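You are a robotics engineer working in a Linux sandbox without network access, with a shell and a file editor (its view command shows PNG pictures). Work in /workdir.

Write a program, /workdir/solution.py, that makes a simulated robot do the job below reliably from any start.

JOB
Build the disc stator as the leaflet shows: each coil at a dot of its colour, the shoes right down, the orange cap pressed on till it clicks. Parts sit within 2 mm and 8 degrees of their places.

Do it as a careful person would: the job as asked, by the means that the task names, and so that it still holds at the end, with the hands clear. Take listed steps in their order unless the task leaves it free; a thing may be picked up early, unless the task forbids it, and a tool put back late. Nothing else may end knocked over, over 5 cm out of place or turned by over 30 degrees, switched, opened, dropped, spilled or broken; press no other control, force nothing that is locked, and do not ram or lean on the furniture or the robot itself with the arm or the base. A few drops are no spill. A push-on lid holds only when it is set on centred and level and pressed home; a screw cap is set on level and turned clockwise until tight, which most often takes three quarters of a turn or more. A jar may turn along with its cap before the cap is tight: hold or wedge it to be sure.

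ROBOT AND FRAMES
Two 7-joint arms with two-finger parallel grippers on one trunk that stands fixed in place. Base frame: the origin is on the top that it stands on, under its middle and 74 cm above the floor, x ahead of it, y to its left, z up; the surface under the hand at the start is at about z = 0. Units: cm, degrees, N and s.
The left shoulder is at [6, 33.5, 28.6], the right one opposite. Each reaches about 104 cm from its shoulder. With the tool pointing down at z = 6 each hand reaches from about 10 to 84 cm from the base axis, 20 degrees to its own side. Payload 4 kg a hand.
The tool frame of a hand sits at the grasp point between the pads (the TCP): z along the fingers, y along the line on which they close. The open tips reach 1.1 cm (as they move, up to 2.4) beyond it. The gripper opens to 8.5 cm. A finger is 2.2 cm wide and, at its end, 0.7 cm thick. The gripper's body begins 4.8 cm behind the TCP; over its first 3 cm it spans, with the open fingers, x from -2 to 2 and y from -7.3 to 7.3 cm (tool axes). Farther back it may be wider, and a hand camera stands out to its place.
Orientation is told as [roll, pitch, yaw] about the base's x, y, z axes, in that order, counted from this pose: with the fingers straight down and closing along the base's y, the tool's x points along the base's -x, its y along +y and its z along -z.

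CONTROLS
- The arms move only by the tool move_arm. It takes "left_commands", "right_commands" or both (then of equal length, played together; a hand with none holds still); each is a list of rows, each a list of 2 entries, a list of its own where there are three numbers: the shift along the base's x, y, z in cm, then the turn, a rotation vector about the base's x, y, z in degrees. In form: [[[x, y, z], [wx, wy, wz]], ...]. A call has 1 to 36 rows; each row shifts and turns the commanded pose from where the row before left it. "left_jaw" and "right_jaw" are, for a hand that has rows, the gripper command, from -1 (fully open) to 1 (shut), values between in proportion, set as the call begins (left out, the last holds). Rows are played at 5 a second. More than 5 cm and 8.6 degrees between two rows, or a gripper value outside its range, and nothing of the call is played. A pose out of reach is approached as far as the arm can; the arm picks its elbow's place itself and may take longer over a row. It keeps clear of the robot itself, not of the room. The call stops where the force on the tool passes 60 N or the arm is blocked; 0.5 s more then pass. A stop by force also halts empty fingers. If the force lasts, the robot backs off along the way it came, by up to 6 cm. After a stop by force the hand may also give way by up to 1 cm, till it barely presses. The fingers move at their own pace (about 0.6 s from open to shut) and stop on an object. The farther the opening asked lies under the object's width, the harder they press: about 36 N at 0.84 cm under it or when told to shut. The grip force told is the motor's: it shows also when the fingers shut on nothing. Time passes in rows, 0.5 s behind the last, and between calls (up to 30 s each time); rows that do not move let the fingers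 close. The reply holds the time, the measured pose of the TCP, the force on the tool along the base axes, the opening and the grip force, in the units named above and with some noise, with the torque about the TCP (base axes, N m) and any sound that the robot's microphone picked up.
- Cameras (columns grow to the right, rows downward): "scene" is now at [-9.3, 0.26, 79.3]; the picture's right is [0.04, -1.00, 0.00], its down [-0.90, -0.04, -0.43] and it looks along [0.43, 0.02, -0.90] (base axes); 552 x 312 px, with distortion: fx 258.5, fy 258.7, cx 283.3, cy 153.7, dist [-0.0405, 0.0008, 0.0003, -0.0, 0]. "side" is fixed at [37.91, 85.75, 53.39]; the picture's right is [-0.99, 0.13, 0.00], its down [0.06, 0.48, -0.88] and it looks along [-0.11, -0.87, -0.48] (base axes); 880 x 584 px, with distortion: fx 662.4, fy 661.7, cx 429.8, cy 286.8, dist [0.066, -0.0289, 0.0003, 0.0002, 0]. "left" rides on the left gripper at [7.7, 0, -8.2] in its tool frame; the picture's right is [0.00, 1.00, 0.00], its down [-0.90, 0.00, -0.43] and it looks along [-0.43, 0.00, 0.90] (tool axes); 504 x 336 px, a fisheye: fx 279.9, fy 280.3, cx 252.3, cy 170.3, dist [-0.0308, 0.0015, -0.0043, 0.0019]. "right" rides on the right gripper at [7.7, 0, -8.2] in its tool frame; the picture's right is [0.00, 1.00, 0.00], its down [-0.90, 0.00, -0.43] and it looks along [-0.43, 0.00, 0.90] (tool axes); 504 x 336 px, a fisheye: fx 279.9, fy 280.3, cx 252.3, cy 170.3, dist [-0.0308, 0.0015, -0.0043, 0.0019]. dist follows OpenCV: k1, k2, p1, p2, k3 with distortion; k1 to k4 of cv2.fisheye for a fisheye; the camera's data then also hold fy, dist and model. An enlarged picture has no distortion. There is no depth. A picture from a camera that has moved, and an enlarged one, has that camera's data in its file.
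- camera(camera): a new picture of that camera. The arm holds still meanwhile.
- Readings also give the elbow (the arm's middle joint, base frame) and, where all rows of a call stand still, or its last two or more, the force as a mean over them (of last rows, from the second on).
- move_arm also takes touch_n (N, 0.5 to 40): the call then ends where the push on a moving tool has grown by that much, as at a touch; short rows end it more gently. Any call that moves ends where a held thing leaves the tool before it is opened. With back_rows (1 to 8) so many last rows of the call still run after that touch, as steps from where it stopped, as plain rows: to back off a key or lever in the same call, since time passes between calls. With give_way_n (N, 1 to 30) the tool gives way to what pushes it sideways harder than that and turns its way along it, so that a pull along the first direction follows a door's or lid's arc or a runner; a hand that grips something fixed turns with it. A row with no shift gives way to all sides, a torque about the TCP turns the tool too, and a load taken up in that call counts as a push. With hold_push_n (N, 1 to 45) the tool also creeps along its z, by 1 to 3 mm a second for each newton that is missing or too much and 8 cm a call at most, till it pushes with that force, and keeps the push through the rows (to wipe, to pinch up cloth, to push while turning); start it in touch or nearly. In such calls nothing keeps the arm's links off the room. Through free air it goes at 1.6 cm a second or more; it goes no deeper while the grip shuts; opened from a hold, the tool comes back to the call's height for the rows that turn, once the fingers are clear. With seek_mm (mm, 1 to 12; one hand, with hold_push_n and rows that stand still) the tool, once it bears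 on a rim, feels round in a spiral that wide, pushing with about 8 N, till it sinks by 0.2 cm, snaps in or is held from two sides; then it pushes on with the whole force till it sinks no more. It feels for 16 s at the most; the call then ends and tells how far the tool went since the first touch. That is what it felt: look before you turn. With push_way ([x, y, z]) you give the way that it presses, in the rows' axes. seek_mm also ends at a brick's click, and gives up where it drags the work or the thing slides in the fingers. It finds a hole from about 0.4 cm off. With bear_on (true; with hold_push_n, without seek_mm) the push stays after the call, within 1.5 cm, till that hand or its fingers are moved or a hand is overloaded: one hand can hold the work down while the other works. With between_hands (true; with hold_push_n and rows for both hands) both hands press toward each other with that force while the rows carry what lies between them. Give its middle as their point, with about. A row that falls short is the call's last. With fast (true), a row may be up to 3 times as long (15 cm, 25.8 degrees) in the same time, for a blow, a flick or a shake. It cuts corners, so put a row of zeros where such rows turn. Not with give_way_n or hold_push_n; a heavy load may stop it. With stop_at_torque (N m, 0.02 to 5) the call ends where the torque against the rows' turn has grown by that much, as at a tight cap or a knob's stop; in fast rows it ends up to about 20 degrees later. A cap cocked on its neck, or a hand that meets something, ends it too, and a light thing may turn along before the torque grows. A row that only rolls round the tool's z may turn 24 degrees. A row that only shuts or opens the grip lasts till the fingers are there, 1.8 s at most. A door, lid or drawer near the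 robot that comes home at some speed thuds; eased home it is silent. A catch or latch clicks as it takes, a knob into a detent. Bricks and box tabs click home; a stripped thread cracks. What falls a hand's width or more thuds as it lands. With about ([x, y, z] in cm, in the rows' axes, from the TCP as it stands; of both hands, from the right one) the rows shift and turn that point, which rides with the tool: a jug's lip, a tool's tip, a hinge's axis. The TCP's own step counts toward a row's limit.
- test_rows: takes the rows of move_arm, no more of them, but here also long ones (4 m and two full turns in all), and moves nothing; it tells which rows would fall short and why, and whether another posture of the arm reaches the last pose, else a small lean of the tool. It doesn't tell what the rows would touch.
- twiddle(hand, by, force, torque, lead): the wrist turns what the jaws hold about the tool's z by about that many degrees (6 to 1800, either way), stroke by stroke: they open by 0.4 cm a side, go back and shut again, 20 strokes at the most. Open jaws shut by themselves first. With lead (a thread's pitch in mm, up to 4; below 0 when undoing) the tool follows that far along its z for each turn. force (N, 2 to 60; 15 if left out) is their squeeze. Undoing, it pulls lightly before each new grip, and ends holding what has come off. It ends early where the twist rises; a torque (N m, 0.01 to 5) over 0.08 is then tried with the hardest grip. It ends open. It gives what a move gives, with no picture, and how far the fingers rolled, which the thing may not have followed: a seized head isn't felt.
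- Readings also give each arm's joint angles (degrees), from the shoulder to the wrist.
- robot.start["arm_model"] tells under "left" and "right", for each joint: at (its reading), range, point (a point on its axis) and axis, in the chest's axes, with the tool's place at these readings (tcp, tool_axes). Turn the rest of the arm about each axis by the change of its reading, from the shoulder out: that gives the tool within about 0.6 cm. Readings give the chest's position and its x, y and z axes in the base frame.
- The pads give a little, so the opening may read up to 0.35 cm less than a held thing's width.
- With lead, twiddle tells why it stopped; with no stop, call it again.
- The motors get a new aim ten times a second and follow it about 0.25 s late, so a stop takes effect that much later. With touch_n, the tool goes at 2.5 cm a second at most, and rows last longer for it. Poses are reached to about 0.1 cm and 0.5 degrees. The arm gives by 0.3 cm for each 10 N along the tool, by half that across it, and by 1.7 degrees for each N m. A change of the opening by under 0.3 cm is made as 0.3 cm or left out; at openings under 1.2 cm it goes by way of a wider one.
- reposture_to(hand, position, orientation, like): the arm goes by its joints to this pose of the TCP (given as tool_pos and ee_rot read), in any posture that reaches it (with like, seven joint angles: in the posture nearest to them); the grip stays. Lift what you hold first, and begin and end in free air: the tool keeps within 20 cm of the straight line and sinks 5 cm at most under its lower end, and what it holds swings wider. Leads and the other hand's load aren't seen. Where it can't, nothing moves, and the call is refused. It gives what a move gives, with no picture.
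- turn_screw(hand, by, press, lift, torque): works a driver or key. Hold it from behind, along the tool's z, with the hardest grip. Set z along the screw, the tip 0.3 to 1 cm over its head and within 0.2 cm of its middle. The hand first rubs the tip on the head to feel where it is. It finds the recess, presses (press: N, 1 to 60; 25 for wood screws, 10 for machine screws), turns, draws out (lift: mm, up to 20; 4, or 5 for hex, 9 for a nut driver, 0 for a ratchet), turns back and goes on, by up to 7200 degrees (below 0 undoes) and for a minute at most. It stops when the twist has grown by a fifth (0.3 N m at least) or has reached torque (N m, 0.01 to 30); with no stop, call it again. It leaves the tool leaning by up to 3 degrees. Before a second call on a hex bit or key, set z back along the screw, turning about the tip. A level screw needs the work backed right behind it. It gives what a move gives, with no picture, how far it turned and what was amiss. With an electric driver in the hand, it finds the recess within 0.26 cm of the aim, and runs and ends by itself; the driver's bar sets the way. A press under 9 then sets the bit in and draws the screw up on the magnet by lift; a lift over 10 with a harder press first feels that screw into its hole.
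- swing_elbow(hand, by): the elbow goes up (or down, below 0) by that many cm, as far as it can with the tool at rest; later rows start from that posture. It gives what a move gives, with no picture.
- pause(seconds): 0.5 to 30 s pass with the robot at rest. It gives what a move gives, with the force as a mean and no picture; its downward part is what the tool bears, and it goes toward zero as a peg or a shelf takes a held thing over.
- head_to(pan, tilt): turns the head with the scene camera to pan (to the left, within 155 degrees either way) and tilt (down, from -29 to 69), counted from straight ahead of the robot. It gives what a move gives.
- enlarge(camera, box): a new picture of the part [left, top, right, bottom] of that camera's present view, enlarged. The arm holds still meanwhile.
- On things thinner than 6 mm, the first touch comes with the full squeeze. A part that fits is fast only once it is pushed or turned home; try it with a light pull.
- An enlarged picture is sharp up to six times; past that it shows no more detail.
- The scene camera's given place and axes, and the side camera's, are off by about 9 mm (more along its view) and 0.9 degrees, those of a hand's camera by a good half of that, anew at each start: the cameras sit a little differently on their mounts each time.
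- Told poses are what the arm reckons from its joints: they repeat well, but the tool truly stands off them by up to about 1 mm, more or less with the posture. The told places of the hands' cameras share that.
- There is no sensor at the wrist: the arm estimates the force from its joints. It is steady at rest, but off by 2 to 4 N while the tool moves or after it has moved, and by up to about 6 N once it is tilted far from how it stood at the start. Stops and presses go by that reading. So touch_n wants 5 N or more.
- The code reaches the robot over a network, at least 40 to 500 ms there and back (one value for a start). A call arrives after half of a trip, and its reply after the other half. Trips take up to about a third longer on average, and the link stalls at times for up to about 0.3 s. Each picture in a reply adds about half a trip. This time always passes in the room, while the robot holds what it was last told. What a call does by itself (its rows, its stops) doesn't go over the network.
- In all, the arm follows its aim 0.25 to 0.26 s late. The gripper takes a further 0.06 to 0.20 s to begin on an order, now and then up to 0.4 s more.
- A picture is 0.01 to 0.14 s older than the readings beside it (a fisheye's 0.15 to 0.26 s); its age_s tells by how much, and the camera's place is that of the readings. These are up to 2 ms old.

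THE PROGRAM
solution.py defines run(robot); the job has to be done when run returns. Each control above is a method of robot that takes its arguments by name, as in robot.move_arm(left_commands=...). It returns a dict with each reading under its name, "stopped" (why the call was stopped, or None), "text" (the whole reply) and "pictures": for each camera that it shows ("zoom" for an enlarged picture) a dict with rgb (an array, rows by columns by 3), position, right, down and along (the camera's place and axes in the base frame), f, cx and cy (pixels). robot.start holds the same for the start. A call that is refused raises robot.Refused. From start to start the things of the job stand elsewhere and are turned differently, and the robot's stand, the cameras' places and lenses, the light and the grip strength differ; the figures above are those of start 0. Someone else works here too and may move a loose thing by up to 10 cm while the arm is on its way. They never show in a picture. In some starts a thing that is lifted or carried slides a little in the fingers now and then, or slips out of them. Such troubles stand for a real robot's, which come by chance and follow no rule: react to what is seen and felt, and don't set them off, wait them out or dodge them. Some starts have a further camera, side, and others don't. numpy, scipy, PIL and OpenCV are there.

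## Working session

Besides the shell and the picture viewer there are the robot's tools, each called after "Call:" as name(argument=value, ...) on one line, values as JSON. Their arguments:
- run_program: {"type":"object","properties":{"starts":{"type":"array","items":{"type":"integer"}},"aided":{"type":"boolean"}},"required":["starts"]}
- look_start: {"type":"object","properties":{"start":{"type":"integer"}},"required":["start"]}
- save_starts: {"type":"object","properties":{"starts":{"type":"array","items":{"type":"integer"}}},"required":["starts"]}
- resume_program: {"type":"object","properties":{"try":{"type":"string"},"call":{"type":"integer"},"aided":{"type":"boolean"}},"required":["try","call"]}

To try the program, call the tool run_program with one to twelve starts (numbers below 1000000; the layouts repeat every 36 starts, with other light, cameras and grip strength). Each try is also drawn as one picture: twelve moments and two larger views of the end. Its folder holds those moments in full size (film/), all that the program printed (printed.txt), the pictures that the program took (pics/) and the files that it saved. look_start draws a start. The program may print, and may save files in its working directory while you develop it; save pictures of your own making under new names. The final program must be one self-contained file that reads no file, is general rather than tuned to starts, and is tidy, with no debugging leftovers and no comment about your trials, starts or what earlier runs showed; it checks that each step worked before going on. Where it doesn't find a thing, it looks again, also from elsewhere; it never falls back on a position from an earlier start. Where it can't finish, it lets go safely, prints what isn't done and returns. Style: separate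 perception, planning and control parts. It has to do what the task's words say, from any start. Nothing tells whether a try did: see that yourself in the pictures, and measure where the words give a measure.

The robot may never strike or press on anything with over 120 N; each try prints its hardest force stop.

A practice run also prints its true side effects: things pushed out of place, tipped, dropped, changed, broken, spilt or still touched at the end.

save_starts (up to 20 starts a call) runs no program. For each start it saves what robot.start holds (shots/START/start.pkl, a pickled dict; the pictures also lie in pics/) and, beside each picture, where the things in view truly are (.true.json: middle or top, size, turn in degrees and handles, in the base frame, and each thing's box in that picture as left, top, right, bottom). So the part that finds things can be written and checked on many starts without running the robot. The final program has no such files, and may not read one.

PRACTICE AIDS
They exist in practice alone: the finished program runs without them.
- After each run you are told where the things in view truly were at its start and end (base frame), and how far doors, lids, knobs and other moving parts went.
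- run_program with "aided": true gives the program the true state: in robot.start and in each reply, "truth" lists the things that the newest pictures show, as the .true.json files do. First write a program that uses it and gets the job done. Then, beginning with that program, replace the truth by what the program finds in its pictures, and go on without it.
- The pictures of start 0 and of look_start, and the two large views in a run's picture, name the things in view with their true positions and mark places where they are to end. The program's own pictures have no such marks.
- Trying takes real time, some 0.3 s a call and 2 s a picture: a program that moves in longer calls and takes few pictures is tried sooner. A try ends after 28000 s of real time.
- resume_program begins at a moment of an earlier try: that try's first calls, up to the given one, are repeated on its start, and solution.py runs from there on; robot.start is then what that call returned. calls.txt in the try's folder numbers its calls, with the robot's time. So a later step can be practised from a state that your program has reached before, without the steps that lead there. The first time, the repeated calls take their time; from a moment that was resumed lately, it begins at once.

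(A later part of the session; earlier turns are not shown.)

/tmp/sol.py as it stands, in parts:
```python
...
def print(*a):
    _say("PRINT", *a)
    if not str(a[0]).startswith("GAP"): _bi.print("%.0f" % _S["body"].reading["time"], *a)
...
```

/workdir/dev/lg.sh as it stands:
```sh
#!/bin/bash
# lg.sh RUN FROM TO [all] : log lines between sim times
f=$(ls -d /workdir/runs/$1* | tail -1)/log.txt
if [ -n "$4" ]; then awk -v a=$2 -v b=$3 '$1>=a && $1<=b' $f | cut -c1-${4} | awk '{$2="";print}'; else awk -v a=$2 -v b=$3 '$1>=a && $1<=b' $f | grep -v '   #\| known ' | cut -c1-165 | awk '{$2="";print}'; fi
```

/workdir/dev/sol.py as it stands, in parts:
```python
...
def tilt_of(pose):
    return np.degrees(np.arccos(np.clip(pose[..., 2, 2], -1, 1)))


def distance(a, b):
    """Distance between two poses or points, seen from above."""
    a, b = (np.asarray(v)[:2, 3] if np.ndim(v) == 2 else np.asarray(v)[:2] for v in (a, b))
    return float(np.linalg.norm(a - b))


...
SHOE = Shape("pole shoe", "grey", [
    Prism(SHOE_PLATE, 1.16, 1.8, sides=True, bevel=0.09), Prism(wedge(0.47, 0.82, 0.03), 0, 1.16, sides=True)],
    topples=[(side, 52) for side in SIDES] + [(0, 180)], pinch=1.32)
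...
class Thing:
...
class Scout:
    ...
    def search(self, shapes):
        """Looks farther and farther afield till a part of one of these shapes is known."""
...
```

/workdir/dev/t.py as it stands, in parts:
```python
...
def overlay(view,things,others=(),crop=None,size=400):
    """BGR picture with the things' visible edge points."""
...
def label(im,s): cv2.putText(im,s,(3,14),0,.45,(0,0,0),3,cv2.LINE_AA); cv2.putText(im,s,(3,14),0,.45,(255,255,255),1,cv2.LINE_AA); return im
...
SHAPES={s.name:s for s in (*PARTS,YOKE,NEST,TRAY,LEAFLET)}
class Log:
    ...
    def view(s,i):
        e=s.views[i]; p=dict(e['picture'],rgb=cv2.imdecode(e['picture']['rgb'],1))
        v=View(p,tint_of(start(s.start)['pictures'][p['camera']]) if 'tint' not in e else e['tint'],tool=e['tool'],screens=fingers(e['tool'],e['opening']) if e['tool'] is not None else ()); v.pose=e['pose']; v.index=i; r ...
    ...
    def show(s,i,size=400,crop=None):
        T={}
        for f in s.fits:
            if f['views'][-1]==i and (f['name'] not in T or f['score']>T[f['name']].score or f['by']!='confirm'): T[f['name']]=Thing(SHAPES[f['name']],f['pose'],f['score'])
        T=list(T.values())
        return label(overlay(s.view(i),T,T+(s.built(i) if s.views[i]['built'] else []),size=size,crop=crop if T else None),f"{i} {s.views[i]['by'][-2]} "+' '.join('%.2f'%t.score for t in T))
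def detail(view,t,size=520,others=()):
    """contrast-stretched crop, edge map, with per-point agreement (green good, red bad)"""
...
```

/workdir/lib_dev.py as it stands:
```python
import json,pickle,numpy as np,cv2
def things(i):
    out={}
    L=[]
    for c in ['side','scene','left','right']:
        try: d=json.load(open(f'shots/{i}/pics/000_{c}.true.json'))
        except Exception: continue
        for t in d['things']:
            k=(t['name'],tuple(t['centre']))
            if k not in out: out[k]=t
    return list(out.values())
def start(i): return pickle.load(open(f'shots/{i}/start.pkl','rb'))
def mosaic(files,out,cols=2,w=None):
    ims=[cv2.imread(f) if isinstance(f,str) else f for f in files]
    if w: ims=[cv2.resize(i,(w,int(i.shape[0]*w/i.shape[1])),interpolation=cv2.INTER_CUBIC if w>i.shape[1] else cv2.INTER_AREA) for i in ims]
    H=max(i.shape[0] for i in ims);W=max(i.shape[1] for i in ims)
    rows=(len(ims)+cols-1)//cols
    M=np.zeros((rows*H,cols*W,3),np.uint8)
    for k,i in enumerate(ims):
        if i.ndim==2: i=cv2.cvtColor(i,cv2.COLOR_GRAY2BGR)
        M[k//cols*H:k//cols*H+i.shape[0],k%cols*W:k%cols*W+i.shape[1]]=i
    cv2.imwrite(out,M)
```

```bash
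cd /workdir && dev/lg.sh 014_start17 494 545 170 | grep "#" | head -30; cat > /tmp/s1.py <<'E'
import sys; sys.path.insert(0,'/workdir/dev')
from t import *
L=Log('014_start17')
idx=[i for i,e in L.views.items() if 488<e['time']<626 and 'confirm' in e['by'] or i in (420,538)]
print([(i,L.views[i]['by'][-2]) for i in idx])
ims=[]
for i in idx:
    f=[f for f in L.fits if f['views'][-1]==i][-1]
    t=Thing(SHOE,f['pose'],f['score'])
    a=detail(L.view(i),t,300); ims+= [label(L.show(i,300),''),label(a[0],f"{i} {t.score:.2f}"),a[1]]
mosaic(ims,'/tmp/m.png',6,300)
E
python3 /tmp/s1.py
```

```text
495.2  #227 move_arm l 3 [73.67, 10.51, 8.04] F [-2.0, 2.0, -1.0] o 4.12 q3 22 q7 -13
498.8  #229 move_arm l 9 {'touch_n': 7.0} [74.18, 10.42, 4.24] F [-0.0, -1.0, -0.0] o 4.12 q3 21 q7 -14
499.9  #230 move_arm l 1 {'left_jaw': 0.73} [74.2, 10.38, 4.33] F [0.0, -2.0, 0.0] o 2.68 q3 21 q7 -14
500.8  #231 move_arm l 2 [74.12, 10.37, 6.75] F [-1.0, -0.0, -0.0] o 1.12 q3 21 q7 -15 || stopped in row 2 (left hand): the held thing left the tool; the command
501.9  #232 move_arm l 3 [74.14, 10.43, 10.72] F [0.0, -1.0, -1.0] o 1.12 q3 22 q7 -15
503.2  #233 move_arm l 3 {'left_jaw': -1.0} [68.55, 10.27, 17.53] F [-0.0, -1.0, 1.0] o 8.51 q3 22 q7 -13
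509.9  #235 move_arm l 3 [68.8, 4.47, 9.77] F [-1.0, -0.0, -1.0] o 8.51 q3 22 q7 -18
514.7  #237 move_arm l 3 {'left_jaw': 0.05} [73.73, 4.6, 8.18] F [-2.0, -1.0, -0.0] o 4.05 q3 20 q7 -20
522.1  #239 move_arm l 10 {'touch_n': 7.0} [74.1, 4.36, 4.21] F [0.0, 0.0, -0.0] o 4.05 q3 20 q7 -21
523.0  #240 move_arm l 1 {'left_jaw': 0.73} [74.11, 4.37, 4.29] F [-0.0, 1.0, 0.0] o 2.68 q3 20 q7 -21
523.9  #241 move_arm l 2 [74.15, 4.35, 6.72] F [0.0, -1.0, 0.0] o 1.12 q3 20 q7 -21 || stopped in row 2 (left hand): the held thing left the tool; the commanded
525.0  #242 move_arm l 3 [74.1, 4.36, 10.74] F [1.0, -1.0, 0.0] o 1.12 q3 20 q7 -22
526.5  #243 move_arm l 3 {'left_jaw': -1.0} [68.65, 4.3, 17.33] F [-1.0, -2.0, -0.0] o 8.51 q3 21 q7 -19
533.5  #245 move_arm l 4 [68.46, 10.79, 10.0] F [-0.0, 1.0, -1.0] o 8.51 q3 19 q7 -12
538.2  #247 move_arm l 3 {'left_jaw': 0.05} [73.75, 10.58, 8.09] F [-1.0, -2.0, 1.0] o 4.08 q3 18 q7 -14
541.8  #249 move_arm l 9 {'touch_n': 7.0} [74.13, 10.48, 4.27] F [0.0, -0.0, -1.0] o 4.08 q3 18 q7 -15
542.8  #250 move_arm l 1 {'left_jaw': 0.73} [74.17, 10.42, 4.28] F [-0.0, -1.0, 1.0] o 2.68 q3 18 q7 -15
543.6  #251 move_arm l 2 [74.14, 10.47, 6.71] F [-1.0, -1.0, -1.0] o 1.2 q3 18 q7 -16 || stopped in row 2 (left hand): the held thing left the tool; the commande
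544.7  #252 move_arm l 3 [74.14, 10.47, 10.71] F [-1.0, -2.0, -0.0] o 1.2 q3 18 q7 -16
[(292, 'confirm'), (315, 'confirm'), (346, 'confirm'), (369, 'confirm'), (400, 'confirm'), (420, 'inspect'), (422, 'confirm'), (538, 'inspect')]
```

View /tmp/m.png

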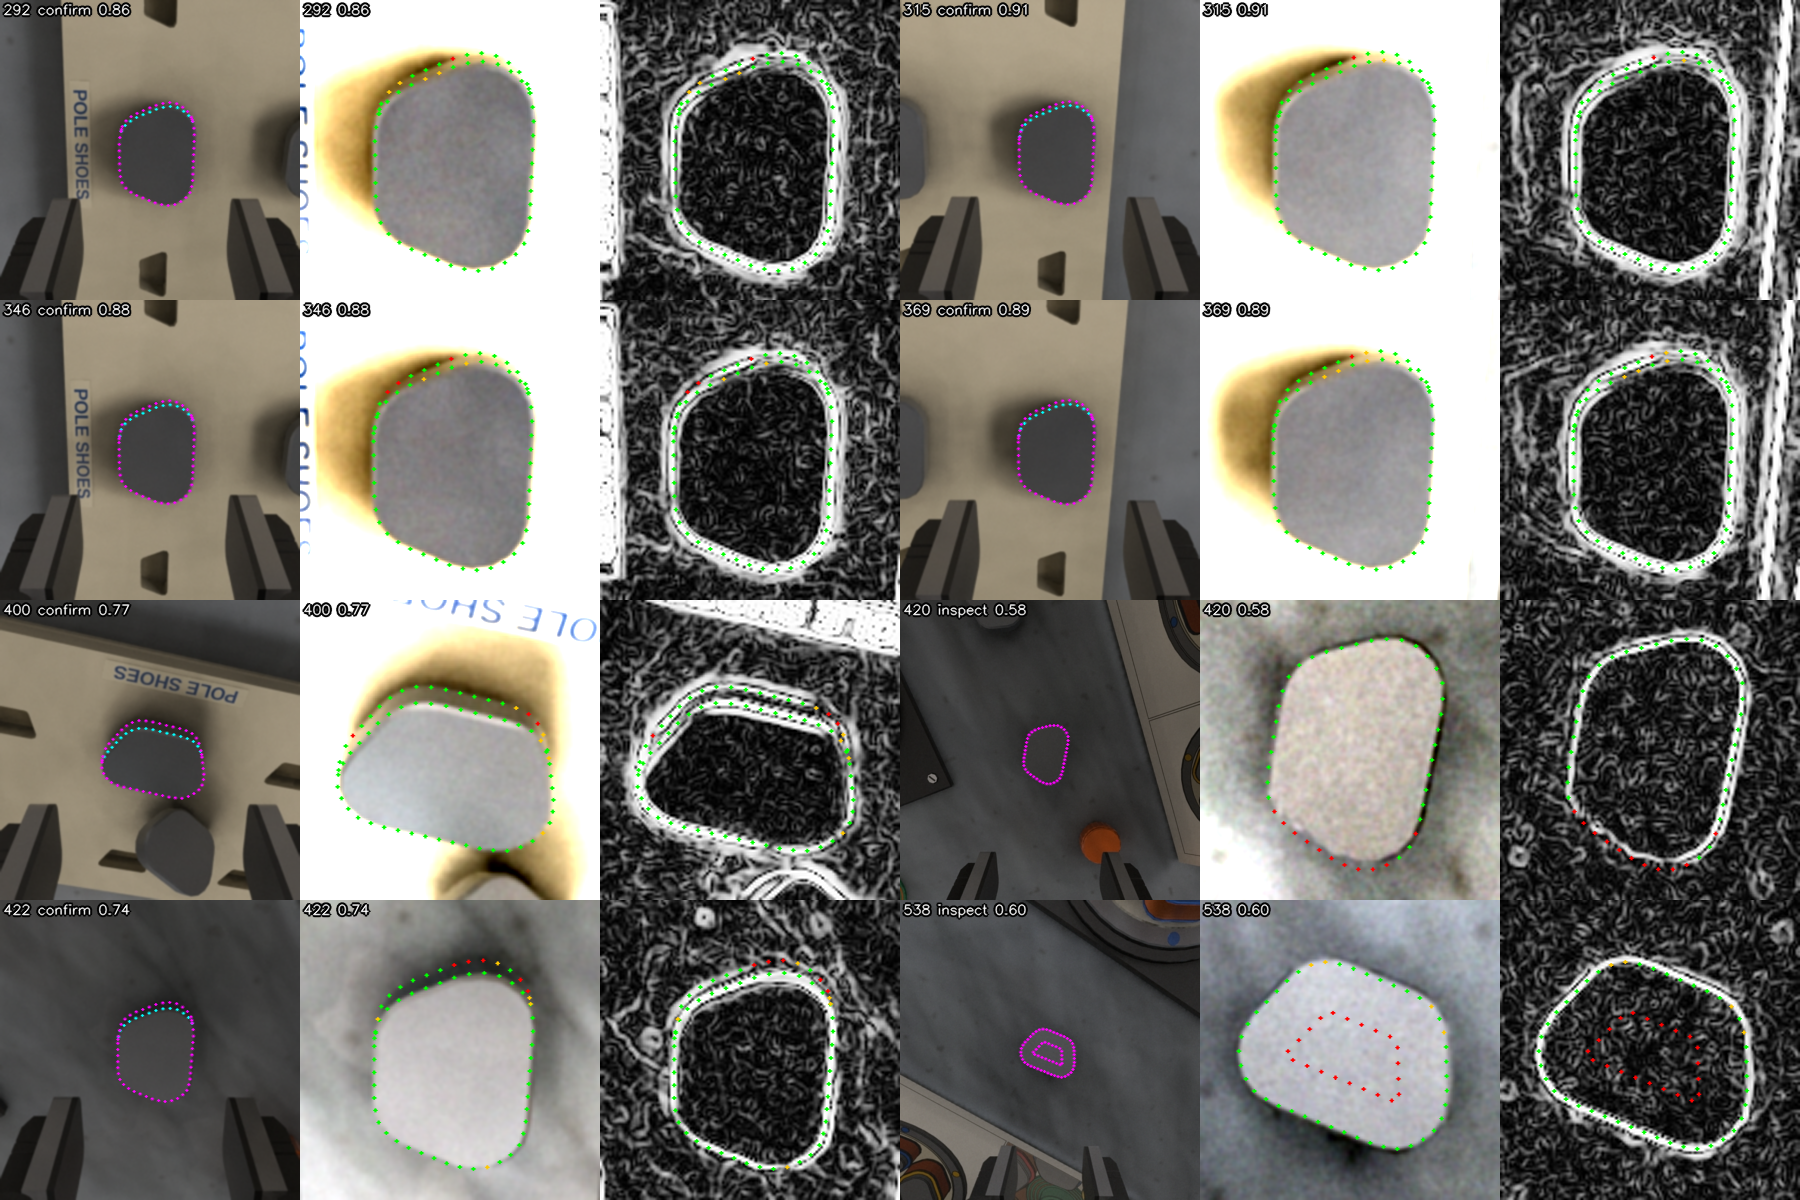

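```bash
cd /workdir && grep -H "inspected.*pole shoe.*tilt 1[67]" runs/01[0-3]*/log.txt runs/014_start{2,4,12}/log.txt | cut -c1-170 | head; cat > /tmp/s2.py <<'E'
import sys; sys.path.insert(0,'/workdir/dev')
from t import *
L=Log('014_start17')
idx=[i for i,e in L.views.items() if 770<e['time']<810 and 'confirm' in e['by']]+[i for i,e in L.views.items() if 980<e['time']<1030 and 'confirm' in e['by']]
ims=[]
for i in idx[:4]:
    print(i,[(round(float(f['score']),2),int(tilt_of(f['pose'])),f['by'][:4],f['views']) for f in L.fits if f['views'][-1]==i])
    f=max([f for f in L.fits if f['views'][-1]==i],key=lambda f:f['score'])
    t=Thing(SHOE,f['pose'],f['score'])
    a=detail(L.view(i),t,300); ims+= [overlay(L.view(i),[],size=300),label(a[0],f"{i} {t.score:.2f}"),a[1]]
mosaic(ims,'/tmp/m.png',6,300)
E
python3 /tmp/s2.py; cat dev/fixtures.py dev/regress.py
```

```text
runs/014_start4/log.txt: 565.7  951 inspected 366 pole shoe [36.21, -5.63, 1.95] yaw -45.6 tilt 174.8 s 0.60 [(0.6, 174), (0.59, 175), (0.31, 0), (0.27, 49)]
540 [(0.0, 177, 'best', [538, 540]), (0.0, 3, 'best', [538, 540]), (0.0, 53, 'best', [538, 540]), (0.0, 53, 'best', [538, 540]), (0.0, 45, 'best', [538, 540]), (0.0, 34, 'best', [538, 540]), (0.0, 41, 'best', [538, 540]), (0.0, 23, 'best', [538, 540]), (0.09, 0, 'matc', [540]), (0.09, 150, 'matc', [540]), (0.0, 6, 'best', [538, 540]), (0.08, 2, 'best', [538, 540]), (0.05, 53, 'best', [538, 540]), (0.02, 49, 'best', [538, 540]), (0.02, 147, 'best', [538, 540]), (0.05, 47, 'best', [538, 540]), (0.07, 50, 'best', [538, 540])]
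560 [(0.0, 179, 'best', [558, 560]), (0.0, 5, 'best', [558, 560]), (0.0, 55, 'best', [558, 560]), (0.0, 54, 'best', [558, 560]), (0.0, 54, 'best', [558, 560]), (0.0, 40, 'best', [558, 560]), (0.0, 20, 'best', [558, 560]), (0.0, 23, 'best', [558, 560]), (0.08, 0, 'matc', [560]), (0.1, 150, 'matc', [560]), (0.0, 6, 'best', [558, 560]), (0.03, 151, 'best', [558, 560]), (0.08, 2, 'best', [558, 560]), (0.04, 52, 'best', [558, 560]), (0.1, 46, 'best', [558, 560]), (0.01, 47, 'best', [558, 560]), (0.06, 34, 'best', [558, 560])]
682 [(0.0, 178, 'best', [680, 682]), (0.0, 4, 'best', [680, 682]), (0.0, 56, 'best', [680, 682]), (0.0, 53, 'best', [680, 682]), (0.0, 44, 'best', [680, 682]), (0.0, 23, 'best', [680, 682]), (0.0, 23, 'best', [680, 682]), (0.04, 179, 'matc', [682]), (0.02, 70, 'matc', [682]), (0.0, 6, 'best', [680, 682]), (0.04, 174, 'best', [680, 682]), (0.03, 179, 'best', [680, 682]), (0.03, 51, 'best', [680, 682]), (0.03, 64, 'best', [680, 682]), (0.04, 49, 'best', [680, 682]), (0.02, 54, 'best', [680, 682])]
701 [(0.53, 3, 'best', [699, 701]), (0.19, 178, 'best', [699, 701]), (0.31, 41, 'best', [699, 701]), (0.34, 53, 'best', [699, 701]), (0.34, 49, 'best', [699, 701]), (0.45, 28, 'best', [699, 701]), (0.52, 25, 'best', [699, 701]), (0.74, 1, 'matc', [701]), (0.53, 3, 'best', [699, 701]), (0.53, 3, 'best', [699, 701]), (0.53, 3, 'best', [699, 701]), (0.16, 174, 'best', [699, 701]), (0.5, 26, 'best', [699, 701]), (0.21, 50, 'best', [699, 701]), (0.3, 49, 'best', [699, 701]), (0.77, 1, 'conf', [701])]
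import sys; sys.path.insert(0,'/workdir/dev')
from t import *
for i in range(36):
    st=start(i); p=st['pictures']['scene']; v=View(p,tint_of(p)); t0=time.time()
    N=sightings(v,NEST,np.array([40,0.]),45); n=N[0]; lf=find_leaflet(v,n)
    Tr=sightings(v,TRAY,n.middle,45,[lf]); D=sightings(v,DISC,n.middle,45,[lf])
    d=[t for t in things(i) if 'disc' in t['name']][0]; l=([t for t in things(i) if 'leaflet' in t['name']]+[{'centre':(99,99)}])[0]
    P=np.array([t['centre'] for t in things(i) if t['centre'][2]==1.3 and 'shoe' in t['name']])
    R=lambda X:[round(float(t.score),2) for t in X[:2]]
    print(i,'nest',R(N),'leaf %.2f %.1f'%(lf.score,distance(lf.middle,l['centre'])),'tray',R(Tr),'%.1f'%distance(Tr[0].middle,(P.min(0)+P.max(0))/2),'disc',R(D),'%.1f'%distance(D[0].middle,d['centre']))
    pickle.dump((n.pose,lf.pose,Tr[0].pose),open(f'/tmp/fix{i}.pkl','wb'))
import sys; sys.path.insert(0,'/workdir/dev')
from t import *
import collections
ims=[]
R=collections.defaultdict(list)
for run in sys.argv[1:]:
    L=Log(run)
    for f in L.fits:
        e=L.views[f['views'][-1]]; S=SHAPES[f['name']]
        if e['tool'] is None or f['score']<.3 or 'scan' in e['by']: continue
        V=[L.view(i) for i in f['views']]; B=L.built(f['views'][-1]); T=Thing(S,f['start'])
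        if f['by']=='refit': r=refit(V[0],T,(0.3,0.05,0.15,0.7,3,1.5),(),V[0].tool[:3,:3])
        elif f['by']=='measure_yoke': r=fit(V,T,(0.2,0.2,0.1,0.15,0.15,1.5),B+([Thing(SHAPES[e['load'][0]],e['tool']@e['load'][1])] if e['load'] else []))
        elif f['by']=='matches': r=matches(V[0],S,T.middle,1,B,(0.4 if T.pose[2,3]>.25 and T.upright else 0,),None if T.upright else S.rests); r=r[0] if r else Thing(S,T.pose,0)
        elif f['by']=='measure_seated': r=fit(V,T,(0.3,0.3,0.5,2,2,3),B+[Thing(YOKE,dict(e['things'])['yoke'])])
        else: continue
        if f['score']>.45 and r.score<.55 or (f['by']=='refit' and np.abs(r.middle-Thing(S,f['pose']).middle).max()>.1): ims.append(label(overlay(V[0],[r],B,crop=True,size=260),'%s %d %.2f>%.2f'%(e['by'][-2],f['views'][0],f['score'],r.score)))
        R[f['name'].split()[-1],f['by']].append((f['score'],r.score,*np.abs(r.middle-Thing(S,f['pose']).middle),angle_between(r.pose,f['pose'])))
for k,v in sorted(R.items()):
    v=np.array(v); print(k,len(v),'old',np.percentile(v[:,0],[0,50]),'new',np.percentile(v[:,1],[0,20,50]),'d med',np.median(v[:,2:],0),'max',v[:,2:].max(0))
if ims: mosaic(ims[:24],'/tmp/m.png',6)
```

View /tmp/m.png

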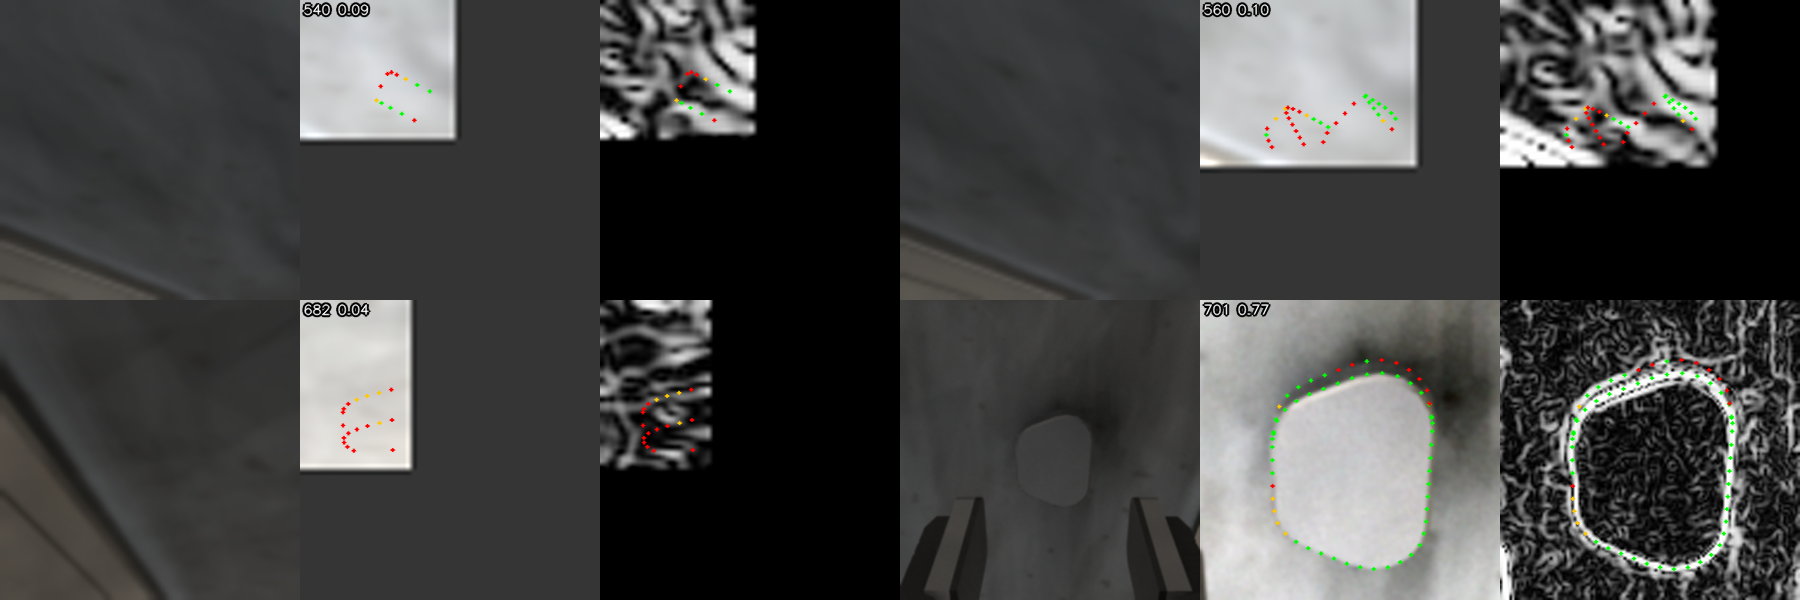

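```bash
cd /workdir && cat > /tmp/g1.py <<'E'
import re,glob,sys,numpy as np
for f in sorted(glob.glob('/workdir/runs/01[0-9]*/log.txt')):
    L=open(f).read().split('\n'); out=[]
    for k,l in enumerate(L):
        if ' confirmed pole' in l:
            plan=[x for x in L[:k] if ' plan (' in x][-1]
            nxt=[]
            for x in L[k+1:k+30]:
                if 'HANDLE' in x: break
                nxt.append(x)
            shut=[x for x in nxt if '_jaw' in x and 'move_arm' in x]
            if not shut or 'plan' in nxt[0]: continue
            m=re.search(r'\} \[(.*?)\] F \[(.*?)\] o ([\d.]+)',shut[0]); z=float(m.group(1).split(',')[2])
            c=re.search(r'\[(.*?)\] yaw \S+ tilt (\S+)',l); sz=float(c.group(1).split(',')[2])
            lean=int(re.search(r'lean (\d+)',plan).group(1)); w=float(re.search(r'w ([\d.]+)',plan).group(1))
            tip=z-np.cos(np.radians(lean))*(np.sqrt(5.715**2-(w/2-.63)**2)-3.295)-sz
            ref=[re.search(r'slid (\[.*?\]) (\[.*?\])',x).groups() for x in nxt if ' refit ' in x]
            drop=[x for x in nxt if 'left the tool' in x or 'slipped' in x]
            print(f[14:26],l.split()[0],'floor %.1f tilt %s lean %d w %.2f o %s tip %.2f'%(sz,c.group(2),lean,w,m.group(3),tip),ref[0] if ref else '', 'DROP@%d'%(nxt.index(drop[0])-nxt.index(shut[0])) if drop else '')
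E
python3 /tmp/g1.py
```

```text
013_start1/l 423.6 floor 0.4 tilt 0.0 lean 28 w 2.66 o 2.67 tip 1.84 ('[0.01, -0.04, -0.17]', '[-0.1, -0.9, 0.2]') 
013_start1/l 446.2 floor 0.0 tilt 0.0 lean 0 w 2.66 o 2.73 tip 1.31 ('[-0.08, 0.06, 0.02]', '[0.2, -1.5, 0.4]') 
013_start1/l 487.1 floor 0.4 tilt 0.0 lean 21 w 2.66 o 2.67 tip 1.73 ('[0.0, -0.06, -0.17]', '[-0.0, -0.7, -0.0]') 
013_start1/l 513.4 floor 0.0 tilt 0.0 lean 0 w 2.66 o 2.67 tip 1.33  DROP@1
013_start1/l 536.7 floor 0.8 tilt 0.0 lean 14 w 2.66 o 1.11 tip 1.80  
013_start1/l 555.7 floor 0.4 tilt 0.0 lean 14 w 3.48 o 3.45 tip 1.56 ('[-0.22, -0.02, -0.03]', '[0.1, -0.8, -1.4]') 
013_start1/l 581.4 floor 0.0 tilt 0.0 lean 0 w 2.66 o 2.73 tip 1.32 ('[0.09, 0.05, 0.02]', '[0.1, -1.3, 0.1]') 
013_start1/l 617.9 floor 0.0 tilt 0.0 lean 21 w 2.66 o 2.67 tip 0.88 ('[-0.14, -0.05, -0.08]', '[-0.0, 0.0, -0.1]') 
013_start1/l 654.0 floor 0.0 tilt 0.0 lean 0 w 2.66 o 2.73 tip 1.33 ('[-0.1, -0.05, 0.08]', '[-0.1, -1.1, -0.2]') 
013_start1/l 693.7 floor 0.4 tilt 0.0 lean 21 w 3.29 o 3.21 tip 1.65 ('[-0.03, 0.02, -0.15]', '[0.1, -1.0, -1.0]') 
013_start1/l 720.6 floor 0.0 tilt 0.0 lean 0 w 2.66 o 2.73 tip 1.30 ('[-0.05, -0.04, 0.01]', '[-0.1, 0.6, -0.1]') 
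013_start1/l 746.7 floor 0.3 tilt 50.4 lean 0 w 3.71 o 3.57 tip 0.32 ('[0.04, 0.02, -0.0]', '[-0.1, 0.3, 0.8]') 
013_start1/l 770.0 floor 0.0 tilt 0.0 lean 0 w 2.66 o 2.73 tip 1.38 ('[-0.09, 0.01, 0.01]', '[0.0, -0.5, -0.3]') 
013_start1/l 805.3 floor 0.8 tilt 0.0 lean 14 w 2.66 o 1.2 tip 1.90  
013_start1/l 821.3 floor 0.4 tilt 0.0 lean 7 w 2.66 o 2.67 tip 1.45 ('[-0.01, -0.02, -0.1]', '[-0.0, -0.6, 0.5]') 
013_start1/l 842.6 floor 0.0 tilt 0.0 lean 0 w 2.66 o 2.67 tip 1.22 ('[0.03, -0.06, 0.04]', '[-0.0, 0.6, -0.2]') 
014_start12/ 377.0 floor 0.4 tilt 0.0 lean 0 w 2.64 o 2.71 tip 1.39 ('[0.01, -0.01, -0.06]', '[-0.2, 0.2, -0.3]') 
014_start12/ 407.5 floor 0.4 tilt 0.0 lean 0 w 2.64 o 2.71 tip 1.35 ('[-0.03, -0.04, -0.01]', '[-0.3, -0.4, -0.5]') 
014_start12/ 440.7 floor 0.4 tilt 0.0 lean 21 w 2.64 o 2.71 tip 1.75 ('[0.02, -0.02, -0.07]', '[0.4, -0.6, 0.5]') 
014_start12/ 472.8 floor 0.0 tilt 0.0 lean 0 w 2.64 o 2.69 tip 1.37 ('[0.15, 0.03, -0.03]', '[0.1, -0.1, -0.0]') 
014_start12/ 503.8 floor 0.4 tilt 0.0 lean 28 w 2.64 o 2.69 tip 1.80 ('[-0.03, -0.05, 0.02]', '[-0.1, -0.4, -0.2]') 
014_start12/ 530.7 floor 0.0 tilt 0.0 lean 0 w 2.64 o 2.69 tip 1.30 ('[-0.01, 0.01, -0.08]', '[0.0, 0.2, -0.1]') 
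014_start12/ 563.4 floor 0.4 tilt 0.0 lean 21 w 2.64 o 2.69 tip 1.70 ('[0.01, -0.04, -0.07]', '[0.1, -0.3, -0.3]') 
014_start12/ 586.4 floor 0.0 tilt 0.0 lean 0 w 2.64 o 2.71 tip 1.40 ('[0.09, -0.01, 0.11]', '[-0.1, 4.1, 0.6]') 
014_start12/ 909.9 floor 0.6 tilt 51.8 lean 7 w 3.21 o 3.13 tip 0.27 ('[0.13, 0.01, -0.0]', '[0.0, -0.0, -0.1]') 
014_start12/ 945.6 floor 0.0 tilt 0.0 lean 0 w 2.64 o 2.71 tip 1.40 ('[0.24, 0.06, -0.03]', '[0.1, -0.9, -0.3]') 
014_start17/ 353.2 floor 0.4 tilt 0.0 lean 0 w 2.64 o 2.68 tip 1.36 ('[-0.02, 0.06, 0.02]', '[0.2, 0.4, -0.8]') 
014_start17/ 403.2 floor 0.4 tilt 0.0 lean 0 w 2.64 o 2.72 tip 1.39 ('[-0.04, 0.03, -0.04]', '[0.0, -0.1, -0.1]') 
014_start17/ 441.1 floor 0.4 tilt 0.0 lean 21 w 2.64 o 2.72 tip 1.70 ('[0.01, 0.04, -0.04]', '[0.1, 1.2, 0.2]') 
014_start17/ 495.2 floor 0.4 tilt 0.0 lean 7 w 2.64 o 2.68 tip 1.57  DROP@1
014_start17/ 514.7 floor 0.4 tilt 0.0 lean 7 w 2.64 o 2.68 tip 1.53  DROP@1
014_start17/ 538.2 floor 0.4 tilt 0.0 lean 7 w 2.64 o 2.68 tip 1.52  DROP@1
014_start17/ 558.6 floor 0.4 tilt 0.0 lean 7 w 2.64 o 2.68 tip 1.51  DROP@2
014_start17/ 586.7 floor 0.4 tilt 0.0 lean 7 w 3.71 o 3.59 tip 1.34 ('[0.0, 0.05, -0.06]', '[0.2, -1.8, -0.5]') 
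014_start17/ 612.1 floor 0.0 tilt 0.0 lean 0 w 2.64 o 2.68 tip 1.31 ('[-0.02, 0.02, -0.04]', '[0.1, 0.8, 0.0]') 
014_start17/ 636.7 floor 0.4 tilt 50.5 lean 14 w 3.80 o 3.55 tip 0.22 ('[0.01, 0.06, -0.02]', '[0.1, -0.4, -0.6]') 
014_start17/ 667.0 floor 0.0 tilt 0.0 lean 0 w 2.64 o 2.72 tip 1.28 ('[0.03, 0.03, -0.03]', '[0.1, 0.1, 0.2]') 
014_start17/ 699.2 floor 0.8 tilt 49.9 lean 21 w 3.80 o 3.55 tip 1.28 ('[0.16, 0.07, -0.49]', '[-0.1, 3.0, 0.6]') 
014_start17/ 726.8 floor 0.5 tilt 50.7 lean 7 w 3.80 o 3.55 tip 0.01 ('[0.12, 0.03, 0.01]', '[0.2, -0.6, -0.9]') 
014_start17/ 748.9 floor 0.0 tilt 0.0 lean 0 w 2.64 o 2.68 tip 1.34 ('[0.04, -0.03, -0.06]', '[-0.1, 0.5, -0.4]') 
014_start17/ 1009.7 floor 0.0 tilt 0.0 lean 0 w 2.64 o 2.72 tip 1.33 ('[-0.01, 0.05, -0.04]', '[0.1, 0.8, -0.2]') 
014_start2/l 558.4 floor 0.0 tilt 0.0 lean 0 w 2.64 o 2.72 tip 1.28 ('[0.26, 0.02, -0.32]', '[0.1, 2.9, -0.1]') 
014_start2/l 600.8 floor 0.4 tilt 0.0 lean 28 w 2.64 o 2.72 tip 1.82 ('[-0.04, 0.04, -0.12]', '[0.2, -2.8, 0.0]') 
014_start2/l 631.1 floor 0.0 tilt 0.0 lean 0 w 2.64 o 2.72 tip 1.36 ('[0.19, -0.09, -0.01]', '[-0.2, -0.2, 0.5]') 
014_start2/l 664.7 floor 0.4 tilt 0.0 lean 14 w 2.64 o 2.68 tip 1.68 ('[0.08, -0.05, -0.04]', '[-0.0, 0.4, 0.2]') 
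014_start2/l 685.6 floor 0.0 tilt 0.0 lean 0 w 2.64 o 2.72 tip 1.37 ('[0.29, 0.02, -0.09]', '[-0.1, -0.0, 0.0]') 
014_start2/l 737.4 floor 2.8 tilt 0.0 lean 28 w 3.32 o 2.84 tip 2.11  DROP@1
014_start2/l 827.5 floor 0.4 tilt 0.0 lean 14 w 3.54 o 1.92 tip 2.12  
014_start2/l 846.9 floor 0.4 tilt 0.0 lean 21 w 3.32 o 3.16 tip 1.73  DROP@1
014_start2/l 906.1 floor 0.0 tilt 0.0 lean 35 w 2.64 o 2.68 tip 1.15 ('[-0.03, 0.05, -0.06]', '[-0.0, -4.4, 0.8]') 
014_start2/l 940.6 floor 0.0 tilt 0.0 lean 0 w 2.64 o 2.72 tip 1.28 ('[0.23, 0.04, -0.07]', '[0.1, 0.0, -0.8]') 
014_start2/l 980.5 floor 2.8 tilt 0.0 lean 21 w 3.80 o 3.56 tip 1.80 ('[0.01, 0.01, -0.14]', '[0.0, -1.4, -0.1]') 
014_start2/l 1002.7 floor 0.0 tilt 0.0 lean 0 w 2.64 o 2.68 tip 1.37 ('[0.15, 0.03, -0.07]', '[0.1, -0.3, -0.7]') 
014_start2/l 1092.0 floor 2.8 tilt 0.0 lean 21 w 3.80 o 3.56 tip 1.76 ('[0.04, 0.0, -0.16]', '[-0.0, -1.6, -0.1]') 
014_start2/l 1115.2 floor 0.0 tilt 0.0 lean 0 w 2.64 o 2.68 tip 1.25 ('[0.12, 0.02, -0.05]', '[0.1, 0.2, -0.5]') 
014_start2/l 1216.6 floor 2.8 tilt 0.0 lean 14 w 3.02 o 2.96 tip 1.58 ('[-0.09, 0.05, -0.13]', '[0.2, -0.3, 0.7]') 
014_start2/l 1241.9 floor 0.0 tilt 0.0 lean 0 w 2.64 o 2.68 tip 1.31 ('[0.18, 0.02, -0.07]', '[0.0, -0.3, -0.5]') 
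014_start2/l 1332.0 floor 2.8 tilt 0.0 lean 21 w 3.80 o 3.56 tip 1.75 ('[0.01, -0.0, -0.14]', '[0.0, -1.7, -0.1]') 
014_start2/l 1355.4 floor 0.0 tilt 0.0 lean 0 w 2.64 o 2.68 tip 1.33 ('[0.15, -0.0, -0.12]', '[0.0, 0.3, -0.1]') 
014_start4/l 353.9 floor 0.4 tilt 0.0 lean 0 w 2.64 o 2.69 tip 1.32 ('[-0.01, 0.0, -0.05]', '[0.0, 0.4, -0.5]') 
014_start4/l 378.4 floor 0.4 tilt 0.0 lean 0 w 2.64 o 2.69 tip 1.34  DROP@2
014_start4/l 400.0 floor 0.4 tilt 0.0 lean 0 w 2.64 o 2.69 tip 1.32 ('[-0.01, 0.06, -0.03]', '[0.1, -0.2, -0.7]') 
014_start4/l 432.9 floor 2.0 tilt 51.0 lean 0 w 3.80 o 3.57 tip 0.50  DROP@2
014_start4/l 465.2 floor 0.4 tilt 0.0 lean 0 w 2.64 o 2.69 tip 1.42 ('[-0.06, -0.05, -0.06]', '[-0.2, -0.2, -0.2]') 
014_start4/l 519.4 floor 0.0 tilt 0.0 lean 0 w 2.64 o 2.69 tip 1.37 ('[-0.05, -0.09, 0.02]', '[-0.1, -1.8, 0.5]') 
014_start4/l 544.0 floor 0.4 tilt 0.0 lean 0 w 2.64 o 2.73 tip 1.40 ('[0.01, -0.02, -0.03]', '[-0.1, -0.0, 0.2]') 
014_start4/l 572.0 floor 2.0 tilt 175.3 lean 42 w 3.54 o 3.29 tip -0.95 ('[-0.12, -0.05, 0.45]', '[-0.3, -0.0, 1.5]') 
014_start4/l 605.1 floor 0.4 tilt 49.8 lean 0 w 3.80 o 3.57 tip 0.27 ('[0.08, -0.03, -0.01]', '[-0.1, -0.9, 0.1]') 
014_start4/l 625.5 floor 0.0 tilt 0.0 lean 0 w 2.64 o 2.69 tip 1.33 ('[0.09, -0.1, 0.0]', '[-0.2, -0.7, 0.4]') 
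```

```bash
cd /workdir && cat > /tmp/s3.py <<'E'
import sys; sys.path.insert(0,'/workdir/dev')
from t import *
ims=[]
for run in ['009_start0','010_start0','011_start0','012_start0','013_start1','014_start4','014_start2','014_start12']:
    L=Log(run); seen=set()
    for f in L.fits:
        if f['name'] in('pole shoe','lock cap','connection ring') and tilt_of(f['pose'])>160 and f['score']>.42 and f['views'][-1] not in seen:
            i=f['views'][-1]; seen.add(i); e=L.views[i]
            tr=[t for t in (e['truth'] or []) if f['name'][-3:] in t['name'] and distance(t['centre'],f['pose'])<2]
            print(run,i,e['by'][-2],f['name'],round(float(f['score']),2),[(t['centre'],t.get('tilt')) for t in tr])
            a=detail(L.view(i),Thing(SHAPES[f['name']],f['pose']),250); ims+=[label(a[0],f"{run[:3]} {i} {f['score']:.2f}"),a[1]]
mosaic(ims[:42],'/tmp/m.png',6,250)
E
python3 /tmp/s3.py
```

```text
012_start0 242 scan pole shoe 0.46 []
012_start0 408 scan pole shoe 0.69 [([42.9, 14.8, 0.9], 180)]
012_start0 419 inspect pole shoe 0.58 [([42.9, 14.8, 0.9], 180)]
013_start1 179 confirm pole shoe 0.57 [([25.6, 50.0, 1.3], 0)]
013_start1 220 confirm pole shoe 0.57 [([25.6, 44.5, 1.3], 0)]
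013_start1 255 confirm pole shoe 0.56 [([25.6, 39.0, 1.3], 0)]
013_start1 267 confirm pole shoe 0.55 [([19.6, 39.0, 1.3], 0)]
013_start1 280 confirm pole shoe 0.53 [([30.2, -8.1, 0.9], 0)]
013_start1 316 confirm pole shoe 0.56 [([30.1, -8.1, 0.9], 0)]
013_start1 341 confirm pole shoe 0.57 [([19.6, 44.5, 1.3], 0)]
013_start1 413 confirm pole shoe 0.56 [([25.6, 39.1, 1.3], 0)]
013_start1 424 confirm pole shoe 0.55 [([25.7, 39.0, 1.3], 0)]
013_start1 476 confirm lock cap 0.69 [([46.8, -13.9, 0.8], 0)]
013_start1 487 confirm lock cap 0.47 [([24.1, 17.1, 4.9], 0)]
013_start1 513 confirm lock cap 0.44 [([24.2, 16.9, 4.9], 0)]
013_start1 558 confirm lock cap 0.71 [([24.0, 2.1, 0.8], 0)]
013_start1 565 confirm lock cap 0.74 [([24.0, 1.7, 0.8], 0)]
013_start1 572 confirm lock cap 0.74 [([28.0, -3.8, 0.8], 0)]
013_start1 579 confirm lock cap 0.74 [([28.1, -3.8, 0.8], 0)]
013_start1 586 confirm lock cap 0.74 [([28.0, -3.8, 0.8], 0)]
013_start1 593 confirm lock cap 0.74 [([28.0, -3.8, 0.8], 0)]
013_start1 600 confirm lock cap 0.73 [([27.9, -3.9, 0.8], 0)]
013_start1 607 confirm lock cap 0.74 [([28.0, -3.9, 0.8], 0)]
013_start1 614 confirm lock cap 0.73 [([28.0, -3.8, 0.8], 0)]
013_start1 621 confirm lock cap 0.74 [([28.0, -3.8, 0.8], 0)]
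013_start1 628 confirm lock cap 0.74 [([27.9, -3.7, 0.8], 0)]
013_start1 635 confirm lock cap 0.73 [([28.0, -3.8, 0.8], 0)]
013_start1 642 confirm lock cap 0.74 [([28.0, -3.9, 0.8], 0)]
013_start1 649 confirm lock cap 0.74 [([28.0, -3.9, 0.8], 0)]
013_start1 656 confirm lock cap 0.74 [([28.0, -3.8, 0.8], 0)]
013_start1 663 confirm lock cap 0.74 [([28.0, -3.8, 0.8], 0)]
013_start1 670 confirm lock cap 0.74 [([28.0, -3.9, 0.8], 0)]
013_start1 677 confirm lock cap 0.74 [([28.0, -3.9, 0.8], 0)]
013_start1 684 confirm lock cap 0.74 [([28.0, -3.8, 0.8], 0)]
013_start1 691 confirm lock cap 0.74 [([28.0, -3.7, 0.8], 0)]
013_start1 698 confirm lock cap 0.74 [([28.0, -3.8, 0.8], 0)]
013_start1 705 confirm lock cap 0.73 [([28.0, -3.9, 0.8], 0)]
013_start1 712 confirm lock cap 0.73 [([28.0, -3.8, 0.8], 0)]
014_start4 184 confirm pole shoe 0.56 [([31.0, -4.4, 1.3], 0)]
014_start4 210 confirm pole shoe 0.58 [([25.5, -4.4, 1.3], 0)]
014_start4 234 confirm pole shoe 0.56 [([31.0, -10.4, 1.3], 0)]
014_start4 259 confirm pole shoe 0.46 [([29.5, -4.7, 2.1], 52)]
014_start4 279 scan pole shoe 0.45 [([36.3, -5.7, 1.2], 171)]
014_start4 291 confirm pole shoe 0.57 [([20.0, -4.4, 1.3], 0)]
014_start4 344 confirm pole shoe 0.48 [([25.5, -10.4, 1.3], 0)]
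014_start4 366 inspect pole shoe 0.6 [([36.3, -5.7, 1.2], 171)]
014_start4 368 confirm pole shoe 0.59 [([36.3, -5.7, 1.2], 171)]
014_start4 398 confirm pole shoe 0.47 [([37.9, 3.1, 0.9], 0)]
014_start4 443 confirm lock cap 0.63 [([66.9, 12.5, 0.8], 0)]
014_start4 447 confirm lock cap 0.46 [([66.9, 12.5, 0.8], 0)]
014_start2 275 confirm pole shoe 0.53 [([25.6, 39.0, 1.3], 0)]
014_start2 368 confirm pole shoe 0.47 [([19.6, 39.0, 1.3], 0)]
014_start2 380 confirm pole shoe 0.54 [([19.6, 44.5, 1.3], 0)]
014_start2 568 confirm pole shoe 0.45 [([24.2, 21.2, 3.7], 0)]
014_start12 167 confirm pole shoe 0.53 [([30.6, 55.0, 1.3], 0)]
014_start12 193 confirm pole shoe 0.57 [([30.6, 49.5, 1.3], 0)]
014_start12 232 confirm pole shoe 0.52 [([44.3, 13.2, 0.9], 0)]
014_start12 255 confirm pole shoe 0.58 [([24.6, 49.5, 1.3], 0)]
014_start12 293 confirm pole shoe 0.56 [([24.6, 44.0, 1.3], 0)]
014_start12 307 confirm pole shoe 0.51 [([44.2, 13.1, 0.9], 0)]
014_start12 592 inspect lock cap 0.71 [([38.6, -7.9, 0.8], 0)]
014_start12 594 confirm lock cap 0.73 [([38.6, -7.9, 0.8], 0)]
014_start12 598 confirm lock cap 0.65 [([38.6, -7.9, 0.8], 0)]
```

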